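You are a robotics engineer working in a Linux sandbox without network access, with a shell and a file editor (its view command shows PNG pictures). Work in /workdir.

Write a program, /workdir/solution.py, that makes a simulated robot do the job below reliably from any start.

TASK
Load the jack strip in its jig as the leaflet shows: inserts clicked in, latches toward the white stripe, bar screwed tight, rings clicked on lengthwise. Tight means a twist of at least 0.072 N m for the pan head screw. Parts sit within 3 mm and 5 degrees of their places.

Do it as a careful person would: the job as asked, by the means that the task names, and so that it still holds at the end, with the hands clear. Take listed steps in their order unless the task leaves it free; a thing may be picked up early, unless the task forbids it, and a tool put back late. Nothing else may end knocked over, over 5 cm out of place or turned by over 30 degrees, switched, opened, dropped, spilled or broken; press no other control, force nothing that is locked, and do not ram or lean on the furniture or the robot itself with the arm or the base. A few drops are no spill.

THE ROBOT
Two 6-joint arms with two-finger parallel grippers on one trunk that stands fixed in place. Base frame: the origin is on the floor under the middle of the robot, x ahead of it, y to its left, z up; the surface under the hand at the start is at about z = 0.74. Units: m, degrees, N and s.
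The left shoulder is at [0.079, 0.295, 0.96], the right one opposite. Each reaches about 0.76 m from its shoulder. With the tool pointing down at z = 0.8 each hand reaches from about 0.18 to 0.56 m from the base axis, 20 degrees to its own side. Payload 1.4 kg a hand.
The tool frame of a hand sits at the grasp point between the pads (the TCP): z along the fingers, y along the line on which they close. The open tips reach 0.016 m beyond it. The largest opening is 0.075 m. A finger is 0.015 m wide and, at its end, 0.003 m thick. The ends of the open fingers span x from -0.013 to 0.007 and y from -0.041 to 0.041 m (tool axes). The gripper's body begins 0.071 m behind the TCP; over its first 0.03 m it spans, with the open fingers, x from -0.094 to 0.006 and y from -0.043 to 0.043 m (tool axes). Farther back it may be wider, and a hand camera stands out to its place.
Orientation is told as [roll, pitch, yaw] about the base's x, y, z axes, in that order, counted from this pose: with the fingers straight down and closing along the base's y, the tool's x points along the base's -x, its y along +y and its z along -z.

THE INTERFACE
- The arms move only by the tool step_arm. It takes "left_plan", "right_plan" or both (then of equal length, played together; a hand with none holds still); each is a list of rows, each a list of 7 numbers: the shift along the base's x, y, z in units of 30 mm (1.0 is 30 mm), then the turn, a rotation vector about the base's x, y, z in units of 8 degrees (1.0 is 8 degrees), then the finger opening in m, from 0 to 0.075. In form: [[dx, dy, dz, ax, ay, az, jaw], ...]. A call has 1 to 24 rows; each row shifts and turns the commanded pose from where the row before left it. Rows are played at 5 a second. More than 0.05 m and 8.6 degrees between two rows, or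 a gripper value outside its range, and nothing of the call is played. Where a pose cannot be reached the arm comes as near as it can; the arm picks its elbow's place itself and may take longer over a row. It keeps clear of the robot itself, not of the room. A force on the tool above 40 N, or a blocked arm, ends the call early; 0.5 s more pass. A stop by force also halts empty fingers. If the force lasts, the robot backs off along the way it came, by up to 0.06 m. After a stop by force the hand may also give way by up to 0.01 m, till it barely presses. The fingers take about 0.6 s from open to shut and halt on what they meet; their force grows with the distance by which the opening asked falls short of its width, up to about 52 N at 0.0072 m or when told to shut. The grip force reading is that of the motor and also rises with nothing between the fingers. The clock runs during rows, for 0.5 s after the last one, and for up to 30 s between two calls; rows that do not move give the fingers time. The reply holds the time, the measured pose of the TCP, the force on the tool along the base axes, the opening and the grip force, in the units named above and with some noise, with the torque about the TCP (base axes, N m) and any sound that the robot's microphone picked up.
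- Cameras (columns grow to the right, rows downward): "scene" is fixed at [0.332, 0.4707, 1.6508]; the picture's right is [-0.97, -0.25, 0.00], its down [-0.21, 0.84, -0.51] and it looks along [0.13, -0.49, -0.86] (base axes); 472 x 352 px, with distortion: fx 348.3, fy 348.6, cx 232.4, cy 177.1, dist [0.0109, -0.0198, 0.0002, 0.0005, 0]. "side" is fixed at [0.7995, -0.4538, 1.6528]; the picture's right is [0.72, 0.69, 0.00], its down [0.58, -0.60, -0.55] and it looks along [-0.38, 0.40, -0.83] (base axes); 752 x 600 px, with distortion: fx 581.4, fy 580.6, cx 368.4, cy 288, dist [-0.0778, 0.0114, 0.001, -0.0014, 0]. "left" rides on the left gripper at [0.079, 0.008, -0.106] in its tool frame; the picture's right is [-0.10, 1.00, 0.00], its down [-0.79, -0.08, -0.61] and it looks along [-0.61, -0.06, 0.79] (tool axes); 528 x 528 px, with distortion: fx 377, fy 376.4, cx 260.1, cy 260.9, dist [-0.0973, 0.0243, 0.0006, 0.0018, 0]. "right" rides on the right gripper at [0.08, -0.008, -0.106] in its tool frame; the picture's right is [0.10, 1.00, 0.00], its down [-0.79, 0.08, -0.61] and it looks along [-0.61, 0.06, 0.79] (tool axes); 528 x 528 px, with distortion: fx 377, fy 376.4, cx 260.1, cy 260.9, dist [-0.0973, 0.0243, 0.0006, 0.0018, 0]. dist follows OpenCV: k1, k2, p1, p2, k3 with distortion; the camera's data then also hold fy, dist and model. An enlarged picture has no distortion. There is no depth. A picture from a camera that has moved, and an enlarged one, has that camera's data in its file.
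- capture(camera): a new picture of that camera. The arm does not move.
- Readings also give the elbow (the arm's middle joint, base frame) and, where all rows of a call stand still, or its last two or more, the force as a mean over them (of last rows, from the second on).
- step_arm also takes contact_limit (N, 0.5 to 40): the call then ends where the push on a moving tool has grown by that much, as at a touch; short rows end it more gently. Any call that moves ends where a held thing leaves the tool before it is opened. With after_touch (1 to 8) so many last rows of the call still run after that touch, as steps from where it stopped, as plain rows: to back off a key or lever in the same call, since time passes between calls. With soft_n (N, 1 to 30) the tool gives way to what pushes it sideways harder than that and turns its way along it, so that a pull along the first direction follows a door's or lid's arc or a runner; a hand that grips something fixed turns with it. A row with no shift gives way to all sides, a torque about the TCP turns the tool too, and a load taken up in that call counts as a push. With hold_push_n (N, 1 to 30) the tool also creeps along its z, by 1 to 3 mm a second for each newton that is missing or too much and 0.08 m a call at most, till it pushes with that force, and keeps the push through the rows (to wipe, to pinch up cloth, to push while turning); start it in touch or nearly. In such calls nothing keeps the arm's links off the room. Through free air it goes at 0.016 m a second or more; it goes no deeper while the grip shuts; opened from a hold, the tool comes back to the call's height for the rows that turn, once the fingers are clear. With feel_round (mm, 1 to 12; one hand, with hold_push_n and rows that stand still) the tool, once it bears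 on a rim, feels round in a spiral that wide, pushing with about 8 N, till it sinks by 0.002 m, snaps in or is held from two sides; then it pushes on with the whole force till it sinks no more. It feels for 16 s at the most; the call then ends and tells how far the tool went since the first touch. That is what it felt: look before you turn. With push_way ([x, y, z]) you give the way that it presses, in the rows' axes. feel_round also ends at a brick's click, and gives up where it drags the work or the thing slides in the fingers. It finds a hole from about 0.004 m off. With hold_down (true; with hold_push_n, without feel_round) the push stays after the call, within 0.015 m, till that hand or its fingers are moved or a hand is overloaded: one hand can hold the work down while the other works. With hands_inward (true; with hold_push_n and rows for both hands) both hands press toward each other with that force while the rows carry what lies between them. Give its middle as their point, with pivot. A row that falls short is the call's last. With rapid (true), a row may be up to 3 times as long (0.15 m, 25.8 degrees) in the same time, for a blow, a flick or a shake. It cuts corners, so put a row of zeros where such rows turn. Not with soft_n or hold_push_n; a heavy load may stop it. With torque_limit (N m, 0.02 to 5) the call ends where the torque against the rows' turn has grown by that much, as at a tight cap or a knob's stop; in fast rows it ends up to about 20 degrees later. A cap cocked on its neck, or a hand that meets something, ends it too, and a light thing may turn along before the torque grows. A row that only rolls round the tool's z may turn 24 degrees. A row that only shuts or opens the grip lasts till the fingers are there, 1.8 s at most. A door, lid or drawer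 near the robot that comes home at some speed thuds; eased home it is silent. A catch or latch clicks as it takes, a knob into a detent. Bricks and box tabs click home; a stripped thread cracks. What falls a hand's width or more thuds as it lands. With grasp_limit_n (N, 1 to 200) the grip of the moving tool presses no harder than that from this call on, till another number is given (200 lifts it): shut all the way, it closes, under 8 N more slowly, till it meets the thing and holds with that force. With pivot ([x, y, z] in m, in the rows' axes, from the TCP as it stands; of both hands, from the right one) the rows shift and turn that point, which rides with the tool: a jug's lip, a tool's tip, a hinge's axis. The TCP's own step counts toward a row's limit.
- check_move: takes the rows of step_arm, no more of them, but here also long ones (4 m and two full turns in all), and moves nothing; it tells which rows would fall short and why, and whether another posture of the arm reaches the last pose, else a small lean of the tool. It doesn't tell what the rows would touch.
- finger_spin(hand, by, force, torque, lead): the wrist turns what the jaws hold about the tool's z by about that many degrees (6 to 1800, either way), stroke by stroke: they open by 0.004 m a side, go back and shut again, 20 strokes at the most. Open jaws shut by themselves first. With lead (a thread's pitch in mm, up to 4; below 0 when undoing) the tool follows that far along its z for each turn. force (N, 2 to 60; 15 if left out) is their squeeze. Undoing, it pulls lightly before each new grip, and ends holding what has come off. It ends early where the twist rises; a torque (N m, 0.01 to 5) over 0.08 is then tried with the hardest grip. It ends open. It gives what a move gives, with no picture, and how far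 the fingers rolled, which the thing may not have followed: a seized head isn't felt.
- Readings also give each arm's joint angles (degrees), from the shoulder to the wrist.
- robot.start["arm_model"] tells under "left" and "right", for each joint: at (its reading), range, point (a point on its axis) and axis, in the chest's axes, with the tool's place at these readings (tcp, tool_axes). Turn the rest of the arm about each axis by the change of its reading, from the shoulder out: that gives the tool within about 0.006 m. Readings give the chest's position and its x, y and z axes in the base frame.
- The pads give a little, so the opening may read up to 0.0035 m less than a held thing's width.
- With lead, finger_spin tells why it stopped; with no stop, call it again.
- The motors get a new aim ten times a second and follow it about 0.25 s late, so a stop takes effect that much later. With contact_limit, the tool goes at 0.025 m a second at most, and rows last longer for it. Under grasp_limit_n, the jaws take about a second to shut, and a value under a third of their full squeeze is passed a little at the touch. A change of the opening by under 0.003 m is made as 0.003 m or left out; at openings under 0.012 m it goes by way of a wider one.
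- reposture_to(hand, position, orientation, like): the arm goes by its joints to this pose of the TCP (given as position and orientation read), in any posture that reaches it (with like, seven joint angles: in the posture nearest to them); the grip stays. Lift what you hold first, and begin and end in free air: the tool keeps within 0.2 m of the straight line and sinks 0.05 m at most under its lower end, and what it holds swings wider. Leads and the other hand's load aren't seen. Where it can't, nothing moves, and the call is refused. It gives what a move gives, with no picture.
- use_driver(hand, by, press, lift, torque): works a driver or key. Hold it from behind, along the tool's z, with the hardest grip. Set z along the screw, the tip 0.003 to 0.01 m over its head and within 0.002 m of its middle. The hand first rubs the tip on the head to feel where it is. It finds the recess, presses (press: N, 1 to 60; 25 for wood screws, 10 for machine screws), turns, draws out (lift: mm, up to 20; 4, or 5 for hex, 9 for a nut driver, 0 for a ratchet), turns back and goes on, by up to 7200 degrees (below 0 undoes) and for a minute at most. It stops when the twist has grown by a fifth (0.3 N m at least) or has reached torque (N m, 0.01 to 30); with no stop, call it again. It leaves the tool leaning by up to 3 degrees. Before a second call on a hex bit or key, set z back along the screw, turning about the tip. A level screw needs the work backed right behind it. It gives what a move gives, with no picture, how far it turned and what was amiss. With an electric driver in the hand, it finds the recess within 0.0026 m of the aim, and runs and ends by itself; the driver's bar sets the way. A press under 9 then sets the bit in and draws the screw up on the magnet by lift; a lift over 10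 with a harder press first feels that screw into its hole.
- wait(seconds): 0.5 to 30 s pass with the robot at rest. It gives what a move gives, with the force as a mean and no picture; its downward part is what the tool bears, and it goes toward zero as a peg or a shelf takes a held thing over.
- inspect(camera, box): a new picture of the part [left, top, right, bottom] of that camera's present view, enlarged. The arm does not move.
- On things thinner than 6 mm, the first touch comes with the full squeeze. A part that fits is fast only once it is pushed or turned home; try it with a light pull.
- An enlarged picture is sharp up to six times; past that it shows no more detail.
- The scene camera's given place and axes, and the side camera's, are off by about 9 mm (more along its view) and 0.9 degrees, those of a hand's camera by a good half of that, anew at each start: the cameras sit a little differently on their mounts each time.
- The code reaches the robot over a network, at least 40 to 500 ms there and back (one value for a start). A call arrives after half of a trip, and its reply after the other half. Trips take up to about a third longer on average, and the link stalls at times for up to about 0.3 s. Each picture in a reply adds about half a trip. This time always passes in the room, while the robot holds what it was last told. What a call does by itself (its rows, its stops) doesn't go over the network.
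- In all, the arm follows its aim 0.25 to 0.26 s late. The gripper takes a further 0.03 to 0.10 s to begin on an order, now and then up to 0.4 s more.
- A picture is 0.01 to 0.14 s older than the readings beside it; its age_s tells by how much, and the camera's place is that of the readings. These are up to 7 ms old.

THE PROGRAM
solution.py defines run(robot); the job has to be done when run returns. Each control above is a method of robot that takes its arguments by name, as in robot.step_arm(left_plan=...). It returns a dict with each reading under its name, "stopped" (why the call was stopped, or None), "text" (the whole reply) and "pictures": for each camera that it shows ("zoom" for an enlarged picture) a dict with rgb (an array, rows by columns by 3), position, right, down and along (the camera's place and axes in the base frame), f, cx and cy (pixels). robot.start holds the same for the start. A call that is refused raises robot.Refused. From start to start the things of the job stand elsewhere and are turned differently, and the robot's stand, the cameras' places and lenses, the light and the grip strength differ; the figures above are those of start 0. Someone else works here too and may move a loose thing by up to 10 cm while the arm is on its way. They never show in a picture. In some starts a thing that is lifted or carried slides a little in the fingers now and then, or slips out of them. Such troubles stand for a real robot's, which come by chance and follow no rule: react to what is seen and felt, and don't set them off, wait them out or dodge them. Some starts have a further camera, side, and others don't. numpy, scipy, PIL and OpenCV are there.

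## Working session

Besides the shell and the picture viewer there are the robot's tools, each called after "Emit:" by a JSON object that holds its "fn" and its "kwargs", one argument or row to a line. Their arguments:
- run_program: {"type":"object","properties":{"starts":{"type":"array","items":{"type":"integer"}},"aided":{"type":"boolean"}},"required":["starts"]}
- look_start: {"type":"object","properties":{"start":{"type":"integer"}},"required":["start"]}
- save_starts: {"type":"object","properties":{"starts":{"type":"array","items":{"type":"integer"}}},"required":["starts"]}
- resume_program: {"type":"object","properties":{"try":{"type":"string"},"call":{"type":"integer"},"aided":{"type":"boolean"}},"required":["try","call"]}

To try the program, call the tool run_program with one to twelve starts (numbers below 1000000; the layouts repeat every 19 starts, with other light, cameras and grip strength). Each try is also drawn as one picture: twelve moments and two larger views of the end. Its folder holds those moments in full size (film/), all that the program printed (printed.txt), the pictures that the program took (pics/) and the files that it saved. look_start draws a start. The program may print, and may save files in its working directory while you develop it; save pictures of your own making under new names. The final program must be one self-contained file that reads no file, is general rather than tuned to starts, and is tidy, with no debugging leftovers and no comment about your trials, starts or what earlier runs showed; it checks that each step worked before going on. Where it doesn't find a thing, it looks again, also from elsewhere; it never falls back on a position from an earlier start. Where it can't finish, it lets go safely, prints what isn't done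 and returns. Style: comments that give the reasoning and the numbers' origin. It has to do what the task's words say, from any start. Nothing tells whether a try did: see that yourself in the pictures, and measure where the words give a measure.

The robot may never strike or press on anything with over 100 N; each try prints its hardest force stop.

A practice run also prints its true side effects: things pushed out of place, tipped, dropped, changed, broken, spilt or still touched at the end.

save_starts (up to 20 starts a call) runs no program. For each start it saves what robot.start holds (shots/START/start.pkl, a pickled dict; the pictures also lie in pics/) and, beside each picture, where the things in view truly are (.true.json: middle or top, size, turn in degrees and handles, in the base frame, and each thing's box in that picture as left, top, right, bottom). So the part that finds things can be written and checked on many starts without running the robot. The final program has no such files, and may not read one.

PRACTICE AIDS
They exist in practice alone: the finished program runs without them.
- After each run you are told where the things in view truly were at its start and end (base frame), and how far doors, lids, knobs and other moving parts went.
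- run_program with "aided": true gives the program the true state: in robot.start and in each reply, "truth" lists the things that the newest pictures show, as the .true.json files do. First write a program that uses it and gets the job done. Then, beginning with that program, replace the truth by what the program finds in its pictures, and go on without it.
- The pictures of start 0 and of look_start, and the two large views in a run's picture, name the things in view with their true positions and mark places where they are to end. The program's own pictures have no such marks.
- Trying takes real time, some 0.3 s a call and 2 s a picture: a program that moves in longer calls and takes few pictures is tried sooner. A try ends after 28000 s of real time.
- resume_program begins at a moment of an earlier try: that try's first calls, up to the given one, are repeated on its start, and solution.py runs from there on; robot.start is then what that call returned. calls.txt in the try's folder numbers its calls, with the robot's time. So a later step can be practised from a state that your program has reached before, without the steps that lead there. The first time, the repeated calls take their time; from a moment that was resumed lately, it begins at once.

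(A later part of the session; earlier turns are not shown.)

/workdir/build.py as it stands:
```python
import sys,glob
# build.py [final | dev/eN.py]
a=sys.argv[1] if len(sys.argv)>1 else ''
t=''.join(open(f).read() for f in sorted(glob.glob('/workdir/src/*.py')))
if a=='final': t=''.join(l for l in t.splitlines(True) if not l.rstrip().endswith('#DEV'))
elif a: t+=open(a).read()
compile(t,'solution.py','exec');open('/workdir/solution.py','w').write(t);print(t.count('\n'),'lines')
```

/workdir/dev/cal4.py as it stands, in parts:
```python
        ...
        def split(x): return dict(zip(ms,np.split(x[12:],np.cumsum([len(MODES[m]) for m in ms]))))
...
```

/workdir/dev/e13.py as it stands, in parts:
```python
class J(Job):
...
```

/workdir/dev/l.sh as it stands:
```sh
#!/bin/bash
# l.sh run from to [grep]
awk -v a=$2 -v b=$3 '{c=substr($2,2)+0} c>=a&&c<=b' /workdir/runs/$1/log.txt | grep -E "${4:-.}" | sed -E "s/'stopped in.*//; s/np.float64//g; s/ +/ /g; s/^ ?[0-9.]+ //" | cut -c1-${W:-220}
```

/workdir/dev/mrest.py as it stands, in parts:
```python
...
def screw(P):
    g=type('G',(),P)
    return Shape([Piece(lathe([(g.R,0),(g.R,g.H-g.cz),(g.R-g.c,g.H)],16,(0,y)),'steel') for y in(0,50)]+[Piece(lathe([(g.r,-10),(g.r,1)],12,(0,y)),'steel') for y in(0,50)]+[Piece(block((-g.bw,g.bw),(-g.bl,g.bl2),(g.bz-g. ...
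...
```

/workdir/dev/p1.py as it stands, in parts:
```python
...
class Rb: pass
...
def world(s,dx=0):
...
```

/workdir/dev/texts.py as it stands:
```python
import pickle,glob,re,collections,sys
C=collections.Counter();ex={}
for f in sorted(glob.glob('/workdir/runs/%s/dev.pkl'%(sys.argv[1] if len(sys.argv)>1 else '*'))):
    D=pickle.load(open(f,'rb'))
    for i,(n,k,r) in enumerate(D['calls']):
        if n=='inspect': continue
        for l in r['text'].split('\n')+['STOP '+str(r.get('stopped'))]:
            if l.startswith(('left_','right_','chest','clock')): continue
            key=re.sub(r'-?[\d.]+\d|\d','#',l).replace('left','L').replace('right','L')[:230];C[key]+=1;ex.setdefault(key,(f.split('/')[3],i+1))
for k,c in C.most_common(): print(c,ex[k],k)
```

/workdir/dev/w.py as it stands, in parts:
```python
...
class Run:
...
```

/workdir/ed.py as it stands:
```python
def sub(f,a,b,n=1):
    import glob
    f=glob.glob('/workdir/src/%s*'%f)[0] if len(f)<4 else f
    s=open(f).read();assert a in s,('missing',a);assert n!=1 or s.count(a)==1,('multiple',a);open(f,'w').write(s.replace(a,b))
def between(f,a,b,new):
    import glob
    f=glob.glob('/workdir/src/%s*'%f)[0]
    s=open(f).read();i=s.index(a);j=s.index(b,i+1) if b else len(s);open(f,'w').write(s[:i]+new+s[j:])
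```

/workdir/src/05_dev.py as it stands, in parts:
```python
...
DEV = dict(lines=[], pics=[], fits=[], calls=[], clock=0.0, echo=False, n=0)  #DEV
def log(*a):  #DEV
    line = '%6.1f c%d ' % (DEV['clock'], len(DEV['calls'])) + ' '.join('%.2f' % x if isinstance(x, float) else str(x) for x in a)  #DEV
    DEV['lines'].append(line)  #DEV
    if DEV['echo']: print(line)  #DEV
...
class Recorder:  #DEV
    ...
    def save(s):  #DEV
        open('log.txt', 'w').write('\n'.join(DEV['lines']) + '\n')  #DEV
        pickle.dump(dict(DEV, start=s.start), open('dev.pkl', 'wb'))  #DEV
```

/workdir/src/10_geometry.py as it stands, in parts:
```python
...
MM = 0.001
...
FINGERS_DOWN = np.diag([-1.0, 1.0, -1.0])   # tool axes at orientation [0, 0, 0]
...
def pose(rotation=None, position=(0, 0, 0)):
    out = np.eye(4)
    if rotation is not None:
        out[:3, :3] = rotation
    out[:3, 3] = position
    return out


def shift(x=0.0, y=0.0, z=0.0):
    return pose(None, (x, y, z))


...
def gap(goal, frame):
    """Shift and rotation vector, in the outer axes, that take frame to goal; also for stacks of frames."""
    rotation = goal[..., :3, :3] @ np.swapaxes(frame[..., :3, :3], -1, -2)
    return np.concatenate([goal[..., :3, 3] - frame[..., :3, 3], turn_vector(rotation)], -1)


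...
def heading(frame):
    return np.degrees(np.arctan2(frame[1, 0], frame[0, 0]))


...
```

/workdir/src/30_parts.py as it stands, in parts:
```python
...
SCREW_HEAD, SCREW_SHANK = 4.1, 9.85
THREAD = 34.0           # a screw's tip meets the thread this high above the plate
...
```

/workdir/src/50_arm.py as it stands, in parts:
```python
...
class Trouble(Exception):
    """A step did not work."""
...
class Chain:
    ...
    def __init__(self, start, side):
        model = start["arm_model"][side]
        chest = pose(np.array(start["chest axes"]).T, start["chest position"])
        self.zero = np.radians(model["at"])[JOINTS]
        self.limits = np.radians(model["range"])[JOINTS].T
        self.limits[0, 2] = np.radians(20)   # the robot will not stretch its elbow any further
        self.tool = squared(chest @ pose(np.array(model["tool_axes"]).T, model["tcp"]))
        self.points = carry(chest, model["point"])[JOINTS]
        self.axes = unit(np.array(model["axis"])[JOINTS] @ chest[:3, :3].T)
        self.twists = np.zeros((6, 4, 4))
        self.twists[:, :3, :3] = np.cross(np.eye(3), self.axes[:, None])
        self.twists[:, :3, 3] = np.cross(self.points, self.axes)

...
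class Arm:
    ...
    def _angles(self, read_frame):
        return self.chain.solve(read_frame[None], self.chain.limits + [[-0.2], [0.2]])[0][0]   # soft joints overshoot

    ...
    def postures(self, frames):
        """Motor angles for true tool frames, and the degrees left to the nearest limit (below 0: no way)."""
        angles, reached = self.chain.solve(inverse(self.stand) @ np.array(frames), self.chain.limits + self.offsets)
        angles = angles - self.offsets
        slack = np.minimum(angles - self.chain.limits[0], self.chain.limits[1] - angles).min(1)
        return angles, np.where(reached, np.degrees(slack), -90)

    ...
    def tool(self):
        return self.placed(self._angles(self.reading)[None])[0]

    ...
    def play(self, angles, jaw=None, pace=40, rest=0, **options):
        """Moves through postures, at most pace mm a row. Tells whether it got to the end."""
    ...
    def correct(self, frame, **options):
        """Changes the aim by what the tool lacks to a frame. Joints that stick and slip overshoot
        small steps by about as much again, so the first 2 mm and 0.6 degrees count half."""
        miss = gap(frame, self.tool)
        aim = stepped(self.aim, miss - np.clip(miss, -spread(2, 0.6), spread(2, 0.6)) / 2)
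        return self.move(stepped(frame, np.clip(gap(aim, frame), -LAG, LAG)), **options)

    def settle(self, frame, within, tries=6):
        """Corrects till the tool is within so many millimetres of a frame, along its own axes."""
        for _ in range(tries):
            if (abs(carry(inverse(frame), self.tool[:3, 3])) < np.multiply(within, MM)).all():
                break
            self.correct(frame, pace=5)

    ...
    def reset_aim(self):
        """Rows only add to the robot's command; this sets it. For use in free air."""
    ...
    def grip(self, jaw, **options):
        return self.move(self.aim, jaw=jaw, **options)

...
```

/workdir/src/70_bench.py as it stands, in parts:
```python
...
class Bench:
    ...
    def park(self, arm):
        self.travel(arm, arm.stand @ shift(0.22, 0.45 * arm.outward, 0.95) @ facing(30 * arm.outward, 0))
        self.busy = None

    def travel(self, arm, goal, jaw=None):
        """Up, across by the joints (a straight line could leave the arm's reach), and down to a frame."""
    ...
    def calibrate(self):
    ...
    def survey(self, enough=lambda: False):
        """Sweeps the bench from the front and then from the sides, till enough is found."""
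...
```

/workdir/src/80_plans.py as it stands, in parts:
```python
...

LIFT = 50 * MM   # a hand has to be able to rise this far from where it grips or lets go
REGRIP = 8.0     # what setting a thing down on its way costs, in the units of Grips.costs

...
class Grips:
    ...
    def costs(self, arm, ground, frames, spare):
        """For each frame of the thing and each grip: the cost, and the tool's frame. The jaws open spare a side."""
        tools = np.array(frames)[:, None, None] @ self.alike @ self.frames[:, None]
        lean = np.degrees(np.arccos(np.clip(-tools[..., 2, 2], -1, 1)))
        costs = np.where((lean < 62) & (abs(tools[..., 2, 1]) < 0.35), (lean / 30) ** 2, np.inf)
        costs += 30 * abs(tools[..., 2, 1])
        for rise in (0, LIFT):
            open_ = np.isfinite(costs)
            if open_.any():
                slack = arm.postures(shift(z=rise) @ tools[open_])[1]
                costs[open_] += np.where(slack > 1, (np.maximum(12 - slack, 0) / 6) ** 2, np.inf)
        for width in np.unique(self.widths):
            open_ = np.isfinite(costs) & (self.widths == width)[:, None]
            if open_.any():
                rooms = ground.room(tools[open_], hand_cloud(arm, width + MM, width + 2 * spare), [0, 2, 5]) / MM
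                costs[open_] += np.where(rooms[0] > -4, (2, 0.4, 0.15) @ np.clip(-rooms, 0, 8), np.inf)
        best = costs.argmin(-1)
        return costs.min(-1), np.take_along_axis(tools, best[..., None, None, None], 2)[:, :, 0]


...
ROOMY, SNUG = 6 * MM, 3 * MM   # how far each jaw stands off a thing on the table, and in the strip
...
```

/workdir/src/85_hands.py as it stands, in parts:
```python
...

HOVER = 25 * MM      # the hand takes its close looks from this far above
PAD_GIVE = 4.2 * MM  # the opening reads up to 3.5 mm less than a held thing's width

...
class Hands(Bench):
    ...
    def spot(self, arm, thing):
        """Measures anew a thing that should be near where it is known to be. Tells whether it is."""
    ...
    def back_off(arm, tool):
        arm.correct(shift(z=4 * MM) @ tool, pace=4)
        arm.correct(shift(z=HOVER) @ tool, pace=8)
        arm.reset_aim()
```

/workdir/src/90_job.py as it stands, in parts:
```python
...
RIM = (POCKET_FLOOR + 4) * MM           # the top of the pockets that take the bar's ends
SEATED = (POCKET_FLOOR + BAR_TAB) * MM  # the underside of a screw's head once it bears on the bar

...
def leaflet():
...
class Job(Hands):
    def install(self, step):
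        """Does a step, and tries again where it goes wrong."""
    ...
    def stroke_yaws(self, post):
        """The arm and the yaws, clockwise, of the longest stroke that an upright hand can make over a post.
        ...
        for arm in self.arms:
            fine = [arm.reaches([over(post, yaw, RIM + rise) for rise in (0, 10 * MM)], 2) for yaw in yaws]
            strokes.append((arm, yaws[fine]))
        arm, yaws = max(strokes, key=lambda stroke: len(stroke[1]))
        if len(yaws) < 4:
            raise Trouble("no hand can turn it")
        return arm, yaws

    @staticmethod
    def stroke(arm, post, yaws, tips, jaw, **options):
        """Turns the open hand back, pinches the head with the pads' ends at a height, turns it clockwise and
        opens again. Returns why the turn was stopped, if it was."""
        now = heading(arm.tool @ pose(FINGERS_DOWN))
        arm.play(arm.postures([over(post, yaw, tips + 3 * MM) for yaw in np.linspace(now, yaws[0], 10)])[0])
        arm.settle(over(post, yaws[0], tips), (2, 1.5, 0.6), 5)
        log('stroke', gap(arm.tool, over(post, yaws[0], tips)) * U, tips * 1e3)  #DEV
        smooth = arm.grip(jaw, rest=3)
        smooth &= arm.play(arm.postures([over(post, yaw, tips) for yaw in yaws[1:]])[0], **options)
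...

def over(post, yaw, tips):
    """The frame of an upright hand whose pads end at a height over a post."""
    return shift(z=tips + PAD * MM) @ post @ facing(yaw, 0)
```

```bash
cd /workdir/dev && python3 - <<'E'
from w import *
R=Run('017_start25')
for c in list(range(995,1014)):
    n,k,r=R.D['calls'][c-1]
    if n=='step_arm': print(c,np.sum(k['right_plan'],0)[:6]*[30,30,30,8,8,8],r['right_position'],r['right_orientation'],r['right_joint angles'],r['clock'],[(t['name'][:6],t['centre'],t['tilt']) for t in r['truth'] if 'strip' in t['name']])
print(R.D['calls'][1011][2]['text'])
E
```

```text
995 [  9.54  -3.07   1.94  -3.08  -2.19 -61.03] [0.5083, -0.1174, 0.8218] [-3.8, -0.9, -97.3] [17.1, 54.0, 0.0, 61.9, 67.9, 89.2, 114.5] 1627.4 [('jack s', [0.505, 0.0, 0.784], 0)]
996 [-0. -0. -0.  0. -0. -0.] [0.5093, -0.1168, 0.8219] [-3.4, -1.0, -97.8] [17.3, 53.8, 0.0, 62.2, 67.6, 89.5, 115.1] 1628.6 [('jack s', [0.505, 0.0, 0.784], 0)]
999 [-0.63  2.03  4.39  3.08  1.08 59.83] [0.5065, -0.1169, 0.8248] [-3.6, 2.6, -38.6] [17.9, 74.1, 0.0, 22.9, 87.5, 89.8, 56.3] 1632.8 [('jack s', [0.505, 0.0, 0.784], 0)]
1000 [ 0.48  2.03 -1.04  0.13 -0.82  0.89] [0.5146, -0.1126, 0.83] [-1.0, 0.9, -38.0] [18.1, 70.9, 0.0, 27.6, 82.9, 89.8, 56.1] 1633.7 [('jack s', [0.505, 0.0, 0.784], 0)]
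1001 [-6.1  -0.67 -6.28 -0.49  1.51  0.35] [0.5139, -0.1126, 0.8296] [-1.5, 1.0, -37.5] [18.2, 72.3, 0.0, 24.9, 84.6, 90.1, 55.7] 1634.7 [('jack s', [0.505, 0.0, 0.784], 0)]
1002 [-3.55 -0.66 -5.9  -0.22  1.13  0.07] [0.5133, -0.1124, 0.828] [-1.5, 1.1, -37.6] [18.2, 71.8, 0.0, 26.4, 83.7, 89.9, 55.7] 1635.7 [('jack s', [0.505, 0.0, 0.784], 0)]
1003 [-0.04 -0.75 -2.32 -0.24  0.2   0.14] [0.5082, -0.1143, 0.8227] [-3.2, 2.3, -37.6] [18.2, 74.5, 0.0, 22.5, 87.0, 89.9, 55.7] 1636.6 [('jack s', [0.505, 0.0, 0.784], 0)]
1004 [-0. -0. -0.  0. -0. -0.] [0.5156, -0.1095, 0.826] [-0.8, 2.0, -37.5] [18.1, 74.7, 0.0, 21.1, 86.0, 88.9, 55.6] 1638.2 [('jack s', [0.505, 0.0, 0.784], 0)]
1005 [  9.68  -1.35  10.81  -2.55  -3.1  -61.34] [0.5102, -0.112, 0.8273] [-3.4, 0.6, -97.7] [17.3, 53.3, 0.0, 62.1, 67.4, 88.1, 115.0] 1642.6 [('jack s', [0.505, 0.0, 0.784], 0)]
1006 [-0. -0. -0.  0. -0. -0.] [0.509, -0.1124, 0.8272] [-3.6, 0.4, -97.8] [17.3, 53.3, 0.0, 62.1, 67.6, 88.1, 115.1] 1644.0 [('jack s', [0.505, 0.0, 0.784], 0)]
1007 [-0.47  1.4   4.72  3.26  1.04 59.9 ] [0.5076, -0.117, 0.8252] [-3.6, 2.7, -38.6] [17.8, 75.4, 0.0, 20.0, 89.0, 89.7, 56.3] 1646.7 [('jack s', [0.505, 0.0, 0.784], 0)]
1008 [-0.07  2.14 -1.35  0.1  -0.9   0.88] [0.5143, -0.1123, 0.8288] [-1.1, 0.9, -37.9] [18.1, 70.8, 0.0, 28.0, 82.6, 89.9, 56.0] 1647.6 [('jack s', [0.505, 0.0, 0.784], 0)]
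1009 [-5.8  -0.81 -5.08 -0.41  1.45  0.27] [0.5121, -0.1125, 0.8246] [-2.0, 1.3, -37.8] [18.2, 72.3, 0.0, 26.0, 84.0, 90.0, 56.0] 1648.7 [('jack s', [0.505, 0.0, 0.784], 0)]
1010 [-3.23 -0.7  -0.88 -0.11  0.58  0.22] [0.514, -0.1117, 0.8267] [-1.0, 0.7, -37.7] [18.3, 70.0, 0.0, 30.1, 81.1, 90.0, 56.0] 1649.6 [('jack s', [0.505, 0.0, 0.784], 0)]
1011 [-0.04 -1.21 -3.17 -0.36  0.89  0.19] [0.5048, -0.1153, 0.8167] [-4.1, 2.9, -37.5] [18.2, 75.0, 0.0, 22.9, 87.1, 89.9, 55.6] 1650.4 [('jack s', [0.505, 0.0, 0.784], 0)]
1012 [ 1.66  0.71  5.17  0.23 -1.36  0.04] [0.523, -0.1092, 0.8356] [1.2, -0.8, -37.4] [18.3, 69.1, 0.0, 29.6, 79.8, 90.0, 55.7] 1651.4 [('jack s', [0.505, 0.0, 0.784], 0)]
1013 [-0. -0. -0.  0. -0. -0.] [0.5113, -0.1141, 0.8265] [-1.9, 0.9, -37.2] [18.2, 70.4, 0.0, 29.5, 82.1, 90.3, 55.4] 1653.1 [('jack s', [0.505, 0.0, 0.784], 0)]
clock: 1651.4
left_position: [0.2335, 0.4588, 0.949]
left_orientation: [0.3, -2.1, 27.9]
left_contact_force: [0.5, 0.1, 0.6]
left_ft_torque: [0.0, 0.0, -0.03]
left_opening: 0.0208
left_grasp_force: 0.0
left_joint angles: [-40.3, -0.2, 0.0, 111.5, 66.6, 89.8, -12.4]
left_elbow: [0.0749, 0.3122, 1.2238]
right_position: [0.523, -0.1092, 0.8356]
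right_orientation: [1.2, -0.8, -37.4]
right_contact_force: [0.9, -2.8, 19.7]
right_ft_torque: [-0.07, -0.01, 0.05]
right_opening: 0.0165
right_grasp_force: 0.7
right_joint angles: [18.3, 69.1, 0.0, 29.6, 79.8, 90.0, 55.7]
right_elbow: [0.3132, -0.2159, 1.054]
right joints allow a turn about the tool's z of: [60.0, -10.0]
chest position: [-0.0003, 0.0, 0.9602]
chest axes: [[1.0, 0.0, 0.0002], [0.0, 1.0, 0.0], [-0.0002, 0.0, 1.0]]
```

```bash
cd /workdir/dev && cat > j1.py <<'E'
from w import *
D=[]
for d in glob.glob('/workdir/runs/01[0-7]*/dev.pkl'):
    C=[c for c in pickle.load(open(d,'rb'))['calls'] if c[0]!='inspect' and 'left_position' in c[2]]
    for (_,_,p),(n,k,r) in zip(C,C[1:]):
        if n!='step_arm' or len(k)>1 or r['stopped'] or p['stopped']: continue
        s=list(k)[0].split('_')[0];st=np.sum(k[s+'_plan'],0)
        if np.linalg.norm(st[:3])*30<6 and np.linalg.norm(st[3:6])<.3 and abs(r[s+'_opening']-p[s+'_opening'])<.002:
            D.append((r[s+'_joint angles'][3],np.linalg.norm((np.array(r[s+'_position'])-p[s+'_position'])*1e3-st[:3]*30)))
D=np.array(D)
for a,b in zip((15,24,28,32,36,42,50,60,80),(24,28,32,36,42,50,60,80,150)):
    v=D[(D[:,0]>=a)&(D[:,0]<b),1];print(a,b,len(v),np.percentile(v,[50,90,99]) if len(v) else '')
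E
python3 j1.py
```

```text
15 24 6 [ 5.21 11.37 11.64]
24 28 19 [ 2.94 10.71 13.78]
28 32 33 [ 1.04  5.68 17.87]
32 36 81 [0.73 1.86 6.28]
36 42 85 [0.63 1.57 3.53]
42 50 319 [1.13 3.15 5.17]
50 60 568 [1.26 4.14 5.5 ]
60 80 1327 [1.03 2.5  4.16]
80 150 61 [0.84 2.9  3.22]
```

```bash
cd /workdir
python3 - <<'E'
from ed import *
sub('50',"self.limits[0, 2] = np.radians(20)   # the robot will not stretch its elbow any further","self.limits[0, 2] = np.radians(29)   # with a straighter elbow the arm shakes by a centimetre")
sub('50',"self.chain.limits + [[-0.2], [0.2]])[0][0]   # soft joints overshoot","self.chain.limits + [[-0.3], [0.3]])[0][0]   # soft joints overshoot")
sub('80',"LIFT = 50 * MM   # a hand has to be able to rise this far from where it grips or lets go","HOVER = 25 * MM   # a hand takes its close looks from this far above where it grips or lets go")
sub('80',"(0, LIFT)","(0, HOVER)")
sub('80',"REGRIP = 8.0     #","REGRIP = 8.0      #")
sub('85',"HOVER = 25 * MM      # the hand takes its close looks from this far above\n","")
between('90','    @staticmethod\n    def stroke(','def over(post','''    def stroke(self, arm, post, yaws, tips, jaw, twist):
        """Turns the open hand back, pinches the head with the pads' ends at a height, turns it clockwise till
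        it resists with a twist, and opens again. Returns "turned", "tight" or "failed"."""
        way_back = np.linspace(yaw_of(arm.tool), yaws[0], 8)
        if not arm.play(arm.postures([over(post, yaw, tips + 2.5 * MM) for yaw in way_back])[0]):
            return "failed"
        start = over(post, yaws[0], tips)
        arm.settle(start, (2, 1.5, 0.6), 5)
        log('stroke', gap(arm.tool, start) * U, tips * 1e3)  #DEV
        if np.linalg.norm(gap(arm.tool, start)[:3]) > 3.5 * MM:
            return "failed"
        smooth = arm.grip(jaw, rest=3)
        if arm.opening > HEAD - PAD_GIVE:
            smooth &= arm.play(arm.postures([over(post, yaw, tips) for yaw in yaws[1:]])[0], torque_limit=twist)
        log('turned', gap(arm.tool, over(post, yaws[-1], tips)) * U)  #DEV
        gripped = arm.opening > HEAD - PAD_GIVE
        # A tight screw stops the hand at once; a later stop may be a finger that caught on something.
        tight = "torque" in (arm.reply["stopped"] or "") and yaws[0] - yaw_of(arm.tool) < 15
        smooth &= arm.grip(HEAD + 2 * SNUG, rest=2)
        return "tight" if gripped and tight else "turned" if gripped and smooth else "failed"

    def measure_head(self, arm, screw, post, yaw):
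        """Lifts the hand clear and returns the height of the head's underside."""
        clear = over(post, yaw, RIM + 14 * MM)
        if self.busy is arm and np.linalg.norm(gap(clear, arm.tool)[:2]) < 0.02 and arm.tool[2, 2] < -0.995:
            arm.correct(shift(z=gap(clear, arm.tool)[2]) @ arm.tool, pace=5)
            arm.play(arm.postures([over(post, between, RIM + 14 * MM) for between in np.linspace(yaw_of(arm.tool), yaw, 8)])[0], jaw=HEAD + 2 * SNUG)
        else:
            self.travel(arm, clear, jaw=HEAD + 2 * SNUG)
        arm.reset_aim()
        self.spot(arm, screw)
        screw.frame = shift(z=np.clip(screw.frame[2, 3], SEATED - SCREW_SHANK * MM, THREAD * MM)) @ post
        log('NECK', screw.frame[2, 3] * 1e3 + SCREW_SHANK)  #DEV
        return screw.frame[2, 3] + SCREW_SHANK * MM

    def tighten(self, screw, post):
        """The leaflet shows no tool, and the fingers can twist a head with about 0.16 N m before they slip."""
        arm, yaws = self.stroke_yaws(post)
        crosswise = yaws[abs(abs(yaws) - 90).argmin()]
        turned, stops = 0, 0
        for _ in range(40):
            neck = self.measure_head(arm, screw, post, crosswise)
            tips = max(neck - MM, RIM + 0.6 * MM)
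            arm.correct(over(post, crosswise, tips + 3 * MM), pace=4)
            for _ in range(5):
                # The grip is gentle till the thread has caught. The last twist is harder, for a margin.
                result = self.stroke(arm, post, yaws, tips, HEAD - 5 * MM if turned < 360 and not stops else 0,
                                     0.09 if stops < 2 else 0.13)
                log('RESULT', result)  #DEV
                if stops >= 2 and result != "failed" and neck < SEATED + 1.5 * MM:
                    return self.back_off(arm, arm.tool)
                if result != "turned":
                    stops += result == "tight"
                    break
                turned, stops = turned + yaws[0] - yaws[-1], 0
            if turned > 4000:   # 5.5 mm at a pitch of 0.8 mm take 2500 degrees
                break
        raise Trouble("it does not get tight")


def yaw_of(tool):
    return heading(tool @ pose(FINGERS_DOWN))


''')
sub('90','''SEATED = (POCKET''','''HEAD = 9 * MM                           # the width of a screw's head
SEATED = (POCKET''')
E
cat > src/95_run.py <<'E'
def run(robot):
    robot = Recorder(robot)  #DEV
    job, steps = Job(robot), leaflet()
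    try:
        job.calibrate()
        job.survey()
        while steps:
            job.install(steps[0])
            steps.pop(0)
    except Trouble as trouble:
        print(trouble)
    finally:
        for arm in job.arms:
            job.park(arm)
        robot.save()  #DEV
    print("Not done: " + ", ".join(step.name for step in steps) if steps else "All done.")
E
python3 build.py; cd dev; python3 texts.py '017*' | cut -c1-220; cat > k5.py <<'E'
from p1 import *
for dx in (-.015,0,.015,.025):
    rb=Rb();rb.start=start(0);J=Job(rb);J.arms,_=world(0,dx)
    for s in(1,-1):
        a,y=J.stroke_yaws(shift(0,s*.112));print(dx,s,a.side,y[0],y[-1])
E
python3 k5.py; (python3 p1.py 20 0 1 2 3 4 5 6 7 8 9 > /tmp/a.txt & python3 p1.py 20 10 11 12 13 14 15 16 17 18 > /tmp/b.txt; wait); cat /tmp/a.txt /tmp/b.txt > /tmp/c.txt; awk '/==/{s=$2} /NONE/ || $3>17 {print s,$0}' /tmp/c.txt; sed -n 1,16p /tmp/c.txt
```

```text
1799 lines
2019 ('017_start25', 1) STOP None
1997 ('017_start25', 1) L joints allow a turn about the tool's z of: [#, #]
632 ('017_start25', 1128) stops so far: #, the hardest at # N
269 ('017_start27', 294) stops so far: #
39 ('017_start25', 346) stopped in row # (L hand): the torque grew by the amount asked; the commanded pose is now the measured one
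39 ('017_start25', 346) STOP stopped in row # (L hand): the torque grew by the amount asked; the commanded pose is now the measured one
8 ('017_start25', 604) fingers rolled: #
8 ('017_start25', 604) strokes: #
4 ('017_start25', 1181) heard: snap
3 ('017_start25', 1136) stopped: the arm has no room for the strokes
3 ('017_start25', 1136) STOP the arm has no room for the strokes
3 ('017_start25', 1222) the L tool went since the first touch: [#, #, #]
2 ('017_start27', 640) stopped: the grip shut on nothing
2 ('017_start27', 640) STOP the grip shut on nothing
1 ('017_start25', 604) stopped: the twist at the wrist rose to the torque asked for
1 ('017_start25', 604) STOP the twist at the wrist rose to the torque asked for
1 ('017_start25', 1128) stopped: the force on the tool passed its limit at # N (the readings are from after the stop); the commanded pose is now the measured one
1 ('017_start25', 1128) STOP the force on the tool passed its limit at # N (the readings are from after the stop); the commanded pose is now the measured one
1 ('017_start27', 294) stopped in row # (L hand): the arm was blocked (hand on something outside); the commanded pose is now the measured one
1 ('017_start27', 294) STOP stopped in row # (L hand): the arm was blocked (hand on something outside); the commanded pose is now the measured one
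1 ('017_start27', 579) stopped in row # (L hand): the force on the tool passed its limit at # N (the readings are from after the stop); the commanded pose is now the measured one
1 ('017_start27', 579) STOP stopped in row # (L hand): the force on the tool passed its limit at # N (the readings are from after the stop); the commanded pose is now the measured one
-0.015 1 left 95.0 25.0
-0.015 -1 right -25.0 -95.0
0 1 left 95.0 25.0
0 -1 right -25.0 -95.0
0.015 1 left 95.0 45.0
0.015 -1 right -45.0 -95.0
0.025 1 left 95.0 60.0
0.025 -1 right -60.0 -95.0
5 white -49  20.1 r w16 (y-15 t-40)->(y0 t-40) 4.1 r w9 (y90 t-20)->(y90 t-20) | 1s
== 0
blue 88  8.3 l w21 (y43 t0)->(y-150 t0) 0.3 l w21 (y30 t-10)->(y-90 t-10) | 1s
blue 29  1.3 l w16 (y-4 t-20)->(y0 t-20) | 0s
blue -29  1.3 r w16 (y91 t-20)->(y0 t-20) | 0s
red -10  6.9 l w21 (y86 t-40)->(y-90 t-40) | 0s
yellow 68  7.1 r w21 (y96 t-40)->(y90 t-40) | 0s
yellow -68  0.8 r w16 (y97 t-15)->(y0 t-15) | 0s
green 10  13.1 r w21 (y96 t0)->(y90 t0) 5.1 l w21 (y-90 t-25)->(y-90 t-25) | 1s
green -88  2.4 r w21 (y69 t-10)->(y90 t-10) | 0s
white 49  4.1 l w9 (y-69 t-20)->(y-90 t-20) | 1s
white -49  16.6 r w16 (y33 t-45)->(y0 t-45) 4.1 r w9 (y90 t-20)->(y90 t-20) | 1s
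bar 0  3.1 l w16 (y1 t-30)->(y-90 t-30) | 0s
screw 112  4.6 l w9 (y120 t25)->(y90 t25) | 1s
screw -112  9.3 l w9 (y0 t-45)->(y-75 t-45) | 1s
ring 49  6.8 r w12 (y0 t-45)->(y90 t-45) | 0s
ring -49  2.2 r w12 (y0 t-25)->(y90 t-25) | 0s
```

Emit:
{"fn": "run_program", "kwargs": {
  "starts": [31,32,33,34],
  "aided": true
}}

```text
start 31: the program ran to its end; ended at 1474 s after 749 calls; force stops 0; side effects: none; picture: runs/018_start31/film.png
truly, at the start (base frame, m): cable support bar middle [0.544, 0.203, 0.746], turned 1.0 degrees; blue data jack middle [0.484, 0.265, 0.755], turned -71.0 degrees; yellow phone jack middle [0.401, -0.168, 0.755], turned -45.0 degrees; white coax coupler middle [0.538, 0.377, 0.757], turned -73.0 degrees; blue data jack middle [0.521, -0.244, 0.755], turned 24.0 degrees; green fiber coupler middle [0.428, -0.336, 0.756], turned -68.0 degrees; red alarm jack middle [0.426, 0.273, 0.755], turned 70.0 degrees; blue data jack middle [0.427, 0.335, 0.755], turned -153.0 degrees; white coax coupler middle [0.436, -0.265, 0.757], turned -98.0 degrees; yellow phone jack middle [0.557, -0.31, 0.755], turned -21.0 degrees; green fiber coupler middle [0.423, -0.222, 0.756], turned -93.0 degrees; pan head screw middle [0.6, 0.36, 0.757], turned -90.0 degrees; orange cable ring middle [0.6, -0.245, 0.762], turned 0.0 degrees; pan head screw middle [0.6, 0.31, 0.757], turned -90.0 degrees; orange cable ring middle [0.6, -0.295, 0.762], turned 0.0 degrees; cross screwdriver middle [0.437, -0.444, 0.755], turned 2.0 degrees
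truly, at the end (base frame, m): cable support bar middle [0.544, 0.203, 0.746], turned 1.0 degrees; blue data jack middle [0.505, 0.029, 0.776], turned -89.0 degrees; yellow phone jack middle [0.401, -0.168, 0.755], turned -45.0 degrees; white coax coupler middle [0.538, 0.377, 0.757], turned -73.0 degrees; blue data jack middle [0.505, -0.03, 0.776], turned -90.0 degrees; green fiber coupler middle [0.428, -0.336, 0.756], turned -68.0 degrees; red alarm jack middle [0.507, 0.005, 0.777], turned 178.0 degrees; blue data jack middle [0.505, 0.087, 0.776], turned -90.0 degrees; white coax coupler middle [0.436, -0.265, 0.757], turned -98.0 degrees; yellow phone jack middle [0.557, -0.31, 0.755], turned -21.0 degrees; green fiber coupler middle [0.423, -0.222, 0.756], turned -93.0 degrees; pan head screw middle [0.6, 0.36, 0.757], turned -90.0 degrees; orange cable ring middle [0.6, -0.245, 0.762], turned 0.0 degrees; pan head screw middle [0.6, 0.31, 0.757], turned -90.0 degrees; orange cable ring middle [0.6, -0.295, 0.762], turned 0.0 degrees; cross screwdriver middle [0.437, -0.444, 0.755], turned 2.0 degrees
the blue insert in port 4: it missed its hole
the blue insert in port 7: it is no longer where it was seen
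the red insert in port 6: it missed its hole
the red insert in port 6: it is not where it was let go
the red insert in port 6: it is nowhere to be seen
the red insert in port 6: it is nowhere to be seen
the red insert in port 6: it is nowhere to be seen
the red insert in port 6: it is nowhere to be seen
the red insert in port 6: it is nowhere to be seen
the red insert in port 6: it is nowhere to be seen
the red insert in port 6: it is nowhere to be seen
the red insert in port 6: it is nowhere to be seen
gave up on the red insert in port 6
Not done: the red insert in port 6, the yellow insert in port 2, the yellow insert in port 9, the green insert in port 5, the green insert in port 10, the white insert in port 3, the white insert in port 8, the bar, the left screw, the right screw, the left ring, the right ring

start 32: the program ran to its end; ended at 1142 s after 643 calls; force stops 3, the hardest at 43 N; side effects: none; picture: runs/018_start32/film.png
truly, at the start (base frame, m): cable support bar middle [0.521, 0.198, 0.746], turned 12.0 degrees; blue data jack middle [0.401, 0.289, 0.755], turned -94.0 degrees; yellow phone jack middle [0.423, -0.264, 0.755], turned -75.0 degrees; white coax coupler middle [0.498, 0.366, 0.757], turned -94.0 degrees; blue data jack middle [0.341, -0.188, 0.755], turned 26.0 degrees; green fiber coupler middle [0.494, -0.325, 0.756], turned -97.0 degrees; red alarm jack middle [0.519, 0.297, 0.755], turned 73.0 degrees; blue data jack middle [0.359, 0.326, 0.755], turned -99.0 degrees; white coax coupler middle [0.524, -0.229, 0.757], turned -85.0 degrees; yellow phone jack middle [0.522, -0.27, 0.755], turned 17.0 degrees; green fiber coupler middle [0.431, -0.193, 0.756], turned -99.0 degrees; pan head screw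 middle [0.6, 0.36, 0.757], turned -90.0 degrees; orange cable ring middle [0.6, -0.245, 0.762], turned 0.0 degrees; pan head screw middle [0.6, 0.31, 0.757], turned -90.0 degrees; orange cable ring middle [0.6, -0.295, 0.762], turned 0.0 degrees; cross screwdriver middle [0.599, -0.415, 0.755], turned -12.0 degrees
truly, at the end (base frame, m): cable support bar middle [0.521, 0.198, 0.746], turned 12.0 degrees; blue data jack middle [0.505, 0.029, 0.776], turned -90.0 degrees; yellow phone jack middle [0.423, -0.264, 0.755], turned -75.0 degrees; white coax coupler middle [0.498, 0.366, 0.757], turned -94.0 degrees; blue data jack middle [0.505, -0.03, 0.775], turned -90.0 degrees; green fiber coupler middle [0.494, -0.325, 0.756], turned -97.0 degrees; red alarm jack middle [0.505, 0.005, 0.777], turned 3.0 degrees; blue data jack middle [0.505, 0.087, 0.776], turned -89.0 degrees; white coax coupler middle [0.524, -0.229, 0.757], turned -85.0 degrees; yellow phone jack middle [0.522, -0.27, 0.755], turned 17.0 degrees; green fiber coupler middle [0.431, -0.193, 0.756], turned -99.0 degrees; pan head screw middle [0.6, 0.36, 0.757], turned -90.0 degrees; orange cable ring middle [0.6, -0.245, 0.762], turned 0.0 degrees; pan head screw middle [0.6, 0.31, 0.757], turned -90.0 degrees; orange cable ring middle [0.6, -0.295, 0.762], turned 0.0 degrees; cross screwdriver middle [0.599, -0.415, 0.755], turned -12.0 degrees
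the red insert in port 6: it missed its hole
the red insert in port 6: it missed its hole
the red insert in port 6: it is not where it was let go
the red insert in port 6: it is nowhere to be seen
the red insert in port 6: it is nowhere to be seen
the red insert in port 6: it is nowhere to be seen
the red insert in port 6: it is nowhere to be seen
the red insert in port 6: it is nowhere to be seen
the red insert in port 6: it is nowhere to be seen
the red insert in port 6: it is nowhere to be seen
gave up on the red insert in port 6
Not done: the red insert in port 6, the yellow insert in port 2, the yellow insert in port 9, the green insert in port 5, the green insert in port 10, the white insert in port 3, the white insert in port 8, the bar, the left screw, the right screw, the left ring, the right ring

start 33: the program ran to its end; ended at 968 s after 747 calls; force stops 0; side effects: op screw0 is still touched; picture: runs/018_start33/film.png
truly, at the start (base frame, m): cable support bar middle [0.531, 0.206, 0.746], turned -9.0 degrees; blue data jack middle [0.388, 0.286, 0.755], turned -92.0 degrees; yellow phone jack middle [0.369, -0.104, 0.755], turned -84.0 degrees; white coax coupler middle [0.542, 0.35, 0.757], turned -69.0 degrees; blue data jack middle [0.363, -0.168, 0.755], turned 2.0 degrees; green fiber coupler middle [0.478, -0.384, 0.756], turned -104.0 degrees; red alarm jack middle [0.546, 0.264, 0.755], turned 76.0 degrees; blue data jack middle [0.441, 0.33, 0.755], turned -107.0 degrees; white coax coupler middle [0.428, -0.261, 0.757], turned -71.0 degrees; yellow phone jack middle [0.551, -0.337, 0.755], turned -13.0 degrees; green fiber coupler middle [0.524, -0.25, 0.756], turned -108.0 degrees; pan head screw middle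 [0.6, 0.36, 0.757], turned -90.0 degrees; orange cable ring middle [0.6, -0.245, 0.762], turned 0.0 degrees; pan head screw middle [0.6, 0.31, 0.757], turned -90.0 degrees; orange cable ring middle [0.6, -0.295, 0.762], turned 0.0 degrees; jack strip middle [0.505, 0.0, 0.784], turned -90.0 degrees
truly, at the end (base frame, m): cable support bar middle [0.505, 0.0, 0.81], turned -90.0 degrees; blue data jack middle [0.505, 0.029, 0.776], turned -90.0 degrees; yellow phone jack middle [0.505, 0.068, 0.776], turned -90.0 degrees; white coax coupler middle [0.505, 0.048, 0.778], turned -90.0 degrees; blue data jack middle [0.505, -0.03, 0.776], turned -90.0 degrees; green fiber coupler middle [0.505, -0.088, 0.777], turned -90.0 degrees; red alarm jack middle [0.505, -0.01, 0.776], turned -90.0 degrees; blue data jack middle [0.505, 0.087, 0.776], turned -90.0 degrees; white coax coupler middle [0.505, -0.049, 0.778], turned -90.0 degrees; yellow phone jack middle [0.505, -0.069, 0.776], turned -90.0 degrees; green fiber coupler middle [0.505, 0.009, 0.777], turned -90.0 degrees; pan head screw middle [0.223, 0.456, 0.931], turned -177.0 degrees; orange cable ring middle [0.6, -0.245, 0.762], turned 0.0 degrees; pan head screw middle [0.6, 0.31, 0.757], turned -90.0 degrees; orange cable ring middle [0.6, -0.295, 0.762], turned 0.0 degrees; cross screwdriver middle [0.601, -0.443, 0.755], turned 9.0 degrees
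the left screw: it missed its hole
the left screw: it missed its hole
the left screw: it missed its hole
the left screw: it missed its hole
the left screw: it missed its hole
the left screw: it missed its hole
the left screw: it missed its hole
the left screw: it missed its hole
the left screw: it missed its hole
the left screw: it missed its hole
gave up on the left screw
Not done: the left screw, the right screw, the left ring, the right ring

start 34: the program ran to its end; ended at 3894 s after 2511 calls; force stops 0; side effects: none; picture: runs/018_start34/film.png
truly, at the start (base frame, m): cable support bar middle [0.571, 0.192, 0.746], turned -18.0 degrees; blue data jack middle [0.363, 0.266, 0.755], turned -94.0 degrees; yellow phone jack middle [0.465, -0.193, 0.755], turned -67.0 degrees; white coax coupler middle [0.519, 0.377, 0.757], turned -88.0 degrees; blue data jack middle [0.387, -0.155, 0.755], turned 33.0 degrees; green fiber coupler middle [0.356, -0.276, 0.756], turned -100.0 degrees; red alarm jack middle [0.467, 0.27, 0.755], turned 54.0 degrees; blue data jack middle [0.502, 0.336, 0.755], turned -123.0 degrees; white coax coupler middle [0.549, -0.198, 0.757], turned -90.0 degrees; yellow phone jack middle [0.434, -0.367, 0.755], turned -28.0 degrees; green fiber coupler middle [0.539, -0.299, 0.756], turned -124.0 degrees; pan head screw middle [0.6, 0.36, 0.757], turned -90.0 degrees; orange cable ring middle [0.6, -0.245, 0.762], turned 0.0 degrees; orange cable ring middle [0.6, -0.295, 0.762], turned 0.0 degrees; cross screwdriver middle [0.667, -0.422, 0.755], turned -22.0 degrees
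truly, at the end (base frame, m): cable support bar middle [0.506, 0.0, 0.809], turned -90.0 degrees; blue data jack middle [0.505, 0.03, 0.776], turned -90.0 degrees; yellow phone jack middle [0.506, 0.069, 0.776], turned -90.0 degrees; white coax coupler middle [0.506, 0.049, 0.778], turned -90.0 degrees; blue data jack middle [0.505, -0.029, 0.776], turned -90.0 degrees; green fiber coupler middle [0.505, 0.01, 0.777], turned -90.0 degrees; red alarm jack middle [0.505, -0.009, 0.776], turned -91.0 degrees; blue data jack middle [0.506, 0.088, 0.777], turned -90.0 degrees; white coax coupler middle [0.505, -0.048, 0.778], turned -90.0 degrees; yellow phone jack middle [0.505, -0.068, 0.776], turned -90.0 degrees; green fiber coupler middle [0.505, -0.087, 0.777], turned -90.0 degrees; pan head screw middle [0.506, 0.112, 0.804], turned -169.0 degrees; orange cable ring middle [0.6, -0.245, 0.762], turned 0.0 degrees; orange cable ring middle [0.506, 0.05, 0.825], turned 89.0 degrees
the green insert in port 5: it is no longer where it was seen
the white insert in port 8: it missed its hole
the bar: no hand can get a grip on it
the left screw: it missed its hole
the left screw: it missed its hole
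the left screw: it missed its hole
the left screw: it missed its hole
the left ring: it is no longer where it was seen
the left ring: it missed its hole
the right ring: it is nowhere to be seen
the right ring: it is nowhere to be seen
the right ring: it is nowhere to be seen
the right ring: it is nowhere to be seen
the right ring: it is nowhere to be seen
the right ring: it is nowhere to be seen
the right ring: it is nowhere to be seen
the right ring: it is nowhere to be seen
the right ring: it is nowhere to be seen
the right ring: it is nowhere to be seen
gave up on the right ring
Not done: the right ring
```

```bash
cd /workdir && for d in runs/017* runs/018*; do echo $d $(stat -c '%y' $d/log.txt $d/film.png | cut -c12-19) $(ls $d/pics | sed -E 's/^[0-9]+_//' | sort | uniq -c | tr '\n' ' '); done; stat -c '%y' solution.py; ls -lt --time-style=full-iso runs/018_start34/pics | sed -n '2p;$p'; ls runs/018_start34; head -5 runs/018_start34/calls.txt | cut -c1-200; cd dev; python3 - <<'E'
from w import *
R=Run('018_start34')
import collections
print(collections.Counter((c[0],tuple(c[2]['pictures'])) for c in R.D['calls']))
E
du -sh /workdir/runs; df -h /workdir | tail -1
```

```text
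runs/017_start25 17:35:00 00:00:00 1 left.json 1 left.png 1 right.json 1 right.png 1 scene.json 1 scene.png 1 side.json 1 side.png 205 zoom.json 205 zoom.png
runs/017_start27 17:38:55 00:00:00 1 left.json 1 left.png 1 right.json 1 right.png 1 scene.json 1 scene.png 1 side.json 1 side.png 214 zoom.json 214 zoom.png
runs/018_start31 18:14:15 00:00:00 1 left.json 1 left.png 1 right.json 1 right.png 1 scene.json 1 scene.png 1 side.json 1 side.png 340 zoom.json 340 zoom.png
runs/018_start32 18:12:26 00:00:00 1 left.json 1 left.png 1 right.json 1 right.png 1 scene.json 1 scene.png 1 side.json 1 side.png 299 zoom.json 299 zoom.png
runs/018_start33 18:12:47 00:00:00 1 left.json 1 left.png 1 right.json 1 right.png 1 scene.json 1 scene.png 1 side.json 1 side.png 315 zoom.json 315 zoom.png
runs/018_start34 19:05:33 00:00:00 1 left.json 1 left.png 1 right.json 1 right.png 1 scene.json 1 scene.png 1 side.json 1 side.png 607 zoom.json 607 zoom.png
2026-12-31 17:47:54.184220188 +0000
-rw-r--r-- 1 agent agent    277 1970-01-01 00:00:00.000000000 +0000 000_left.json
-rw-r--r-- 1 agent agent 370879 1970-01-01 00:00:00.000000000 +0000 953_zoom.png
calls.txt
dev.pkl
film
film.png
ground.png
log.txt
pics
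printed.txt
solution.py
1 2.6 s step_arm
2 5.0 s step_arm
3 7.7 s step_arm
4 7.8 s inspect
5 13.6 s step_arm
Counter({('step_arm', ()): 1803, ('inspect', ('zoom',)): 607, ('reposture_to', ()): 101})
2.3G	/workdir/runs
/dev/vda        252G  3.8G   78G   5% /
```

```bash
cd /workdir
cd dev; grep -E "STEP|TROUBLE" ../runs/018_start31/log.txt | head -14 | cut -c8-; c=$(grep -m1 "STEP the red" ../runs/018_start31/log.txt | awk '{print substr($2,2)}'); W=190 ./l.sh 018_start31 $c $((c+85)) 'held|over|TRUE red|TROUBLE|take|line_up|feel|mv . [0-9]+ \[ ?-?[0-9.]+ -?[0-9.]+ [23][0-9]\.' | sed -E 's/T \[[^]]*\]//'
```

```text
c86 STEP the blue insert in port 1 0
c145 STEP the blue insert in port 4 0
c184 TROUBLE it missed its hole
c184 STEP the blue insert in port 4 1
c220 STEP the blue insert in port 7 0
c225 TROUBLE it is no longer where it was seen
c225 STEP the blue insert in port 7 1
c308 STEP the red insert in port 6 0
c339 TROUBLE it missed its hole
c339 STEP the red insert in port 6 1
c378 TROUBLE it is not where it was let go
c378 STEP the red insert in port 6 2
c423 TROUBLE it is nowhere to be seen
c423 STEP the red insert in port 6 3
c308 take red 6.98 left 21.00 [ 0. -40. 69.]
c315 TRUE red alarm jack [0.427, 0.272, 0.755] 69.00 0
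c316 TRUE red alarm jack [0.426, 0.272, 0.778] 69.00 0
c317 fit held p184 red [-80.7 268.3 -6.3 3.7 18. 157.8] 0.54 [ 1.65 -0.29 -0.78 0.68 13.56 0.19] [17.37 -0.29 30.61]
c318 TRUE red alarm jack [0.459, 0.11, 0.815] -24.00 25
c319 TRUE red alarm jack [0.506, -0.008, 0.814] -90.00 13
c320 fit held p186 red [ 0.4 -6.4 30.8 0.2 -1. -0.2] 0.62 [-0.28 -0.03 0.33 0.12 -0.45 0.26] [17.09 -0.32 30.94]
c320 line_up miss [-0.44 -3.33 -1.96 -0.16 0.95 0.23]
c321 TRUE red alarm jack [0.506, -0.009, 0.812] -89.00 13
c322 fit held p188 red [-0.2 -7.8 28.5 0.1 -0.7 0.2] 0.63 [-0. 0.02 -0.01 -0.3 0.07 -0.12] [17.09 -0.31 30.94]
c322 line_up miss [ 0.21 -1.93 0.33 -0.11 0.72 -0.18]
c323 TRUE red alarm jack [0.506, -0.011, 0.812] -90.00 14
c324 TRUE red alarm jack [0.507, -0.011, 0.813] -90.00 14
c324 fit held p190 red [ 0.8 -9.2 29.3 -0.3 -0.4 -0.3] 0.65 [ 0.01 -0.05 -0.01 0.24 0.02 0.04] [17.1 -0.36 30.92]
c324 line_up miss [-0.82 -0.52 -0.45 0.28 0.43 0.28]
c325 TRUE red alarm jack [0.505, -0.011, 0.788] -90.00 13
c326 line_up miss [ 0.32 -1.51 -0.84 0.15 0.08 0.25]
c328 line_up miss [ 0.47 -0.26 -0.53 0.11 0.05 0.31]
c329 TRUE red alarm jack [0.506, -0.011, 0.783] -89.00 14
c330 over [ 0.49 -2.12 6.01 -0.47 0.13 -0.01]
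c331 TRUE red alarm jack [0.506, -0.011, 0.782] -89.00 15
c332 over [ 0.58 -2.87 5.83 -1.41 -0.04 -0.25]
c333 TRUE red alarm jack [0.506, -0.011, 0.782] -90.00 15
c334 over [ 0.26 -0.56 6.56 -2.04 0.38 -0.45]
c336 over [-0.12 0.87 7.79 -2.22 1.24 -0.38]
c338 TRUE red alarm jack [0.506, -0.008, 0.781] -90.00 18
c338 mv l 11 [ 1. 11.5 28.1] lag [ 2.2 -1.1 -2.3 -4. -0.1 -1.7] F [ 2.9 3.3 10.9]  jaw 20.00 59.00 {'hold_push_n': 28, 'push_way': [0, 0, -1], 'feel_round': 3} ['the le
c339 TRUE red alarm jack [0.506, -0.008, 0.781] -90.00 19
c339 over [-0.08 5.88 6.03 -5. 1.05 -0.63]
c339 TROUBLE it missed its hole
c341 mv l 1 [ 0.3 14.1 30.2] lag [-0.2 0.1 2.9 0.1 -0.4 0.4] F [2.7 2.3 6.9]  jaw 20.00 59.10 
c342 TRUE red alarm jack [0.504, -0.006, 0.786] -89.00 12
c342 mv l 3 [ 0.8 17.3 39. ] lag [ 0.3 3.4 -11.5 3.3 -1. 1.2] F [ 0.4 -3.5 -5.4]  jaw 20.00 58.90 
c343 TRUE red alarm jack [0.504, -0.006, 0.785] -89.00 12
c344 TRUE red alarm jack [0.505, -0.006, 0.816] -89.00 11
c345 fit held p204 red [ 0.9 -5.6 32.3 -1.4 0.4 0.1] 0.58 [ 0.15 0.21 0.03 -0.43 -1.1 0.3 ] [17.25 -0.15 30.95]
c345 line_up miss [-0.89 -4.12 -3.4 1.43 -0.35 -0.11]
c346 TRUE red alarm jack [0.504, -0.01, 0.81] -89.00 10
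c347 fit held p206 red [ -0.3 -13.2 26. -4.2 0.3 -0.2] 0.59 [-2.08 -0.25 3.47 0.37 -4.05 0.06] [15.17 -0.4 34.42]
c347 line_up miss [ 0.27 3.49 2.8 4.18 -0.26 0.2 ]
c348 TRUE red alarm jack [0.506, -0.009, 0.813] -89.00 6
c349 TRUE red alarm jack [0.506, -0.008, 0.813] -89.00 6
c349 fit held p208 red [ 1.6 -8.5 29.7 1.7 0.1 0.5] 0.61 [ 0.94 0.12 -1.63 -0.26 2.05 -0.04] [16.11 -0.28 32.79]
c349 line_up miss [-1.65 -1.2 -0.81 -1.68 -0.06 -0.53]
c350 TRUE red alarm jack [0.501, -0.009, 0.809] -89.00 7
c351 fit held p210 red [-2.8 -6.6 25.7 3.4 1.1 -0.8] 0.60 [ 1.4 0.05 -2.2 1.03 2.23 0.07] [17.5 -0.22 30.59]
c351 line_up miss [ 2.84 -3.14 3.11 -3.38 -1.06 0.83]
c352 TRUE red alarm jack [0.503, -0.012, 0.81] -89.00 10
c353 fit held p212 red [ -1.4 -10.4 27. 0.2 -0.2 -0.6] 0.61 [-0.26 -0.13 0.34 -0.22 -0.25 -0.05] [17.25 -0.35 30.93]
c353 line_up miss [ 1.36 0.62 1.82 -0.17 0.17 0.63]
c354 TRUE red alarm jack [0.503, -0.012, 0.811] -89.00 10
c355 fit held p214 red [ -0.6 -10.7 27.9 -0.4 -0.9 0.5] 0.61 [-0.19 0.24 0.27 -0.94 -0.11 0.12] [17.06 -0.11 31.19]
c355 line_up miss [ 0.64 0.93 0.95 0.37 0.86 -0.5 ]
c356 TRUE red alarm jack [0.506, -0.011, 0.816] -89.00 10
c357 TRUE red alarm jack [0.505, -0.011, 0.791] -89.00 10
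c358 line_up miss [-0.17 0.8 -2.53 0.18 0.45 -0.55]
c359 TRUE red alarm jack [0.506, -0.011, 0.789] -89.00 10
c360 line_up miss [-0.41 1.53 -0.64 0.48 0.15 -0.14]
c362 line_up miss [-1.04 0.73 -0.66 0.45 0.21 -0.18]
c363 TRUE red alarm jack [0.505, -0.01, 0.789] -89.00 10
c364 line_up miss [ 0.33 0.46 -0.34 0.2 0.45 0.16]
c365 TRUE red alarm jack [0.504, -0.009, 0.783] -89.00 10
c366 over [-1.89 -0.4 4.51 -0.31 0.01 -0.27]
c367 TRUE red alarm jack [0.505, -0.01, 0.782] -90.00 11
c368 TRUE red alarm jack [0.505, -0.01, 0.782] -89.00 12
c369 TRUE red alarm jack [0.505, -0.01, 0.782] -89.00 13
c371 TRUE red alarm jack [0.506, -0.01, 0.782] -89.00 14
c372 TRUE red alarm jack [0.506, -0.009, 0.782] -89.00 15
c373 TRUE red alarm jack [0.505, -0.01, 0.782] -89.00 11
c374 TRUE red alarm jack [0.507, 0.005, 0.777] 178.00 90
c378 TROUBLE it is not where it was let go
```

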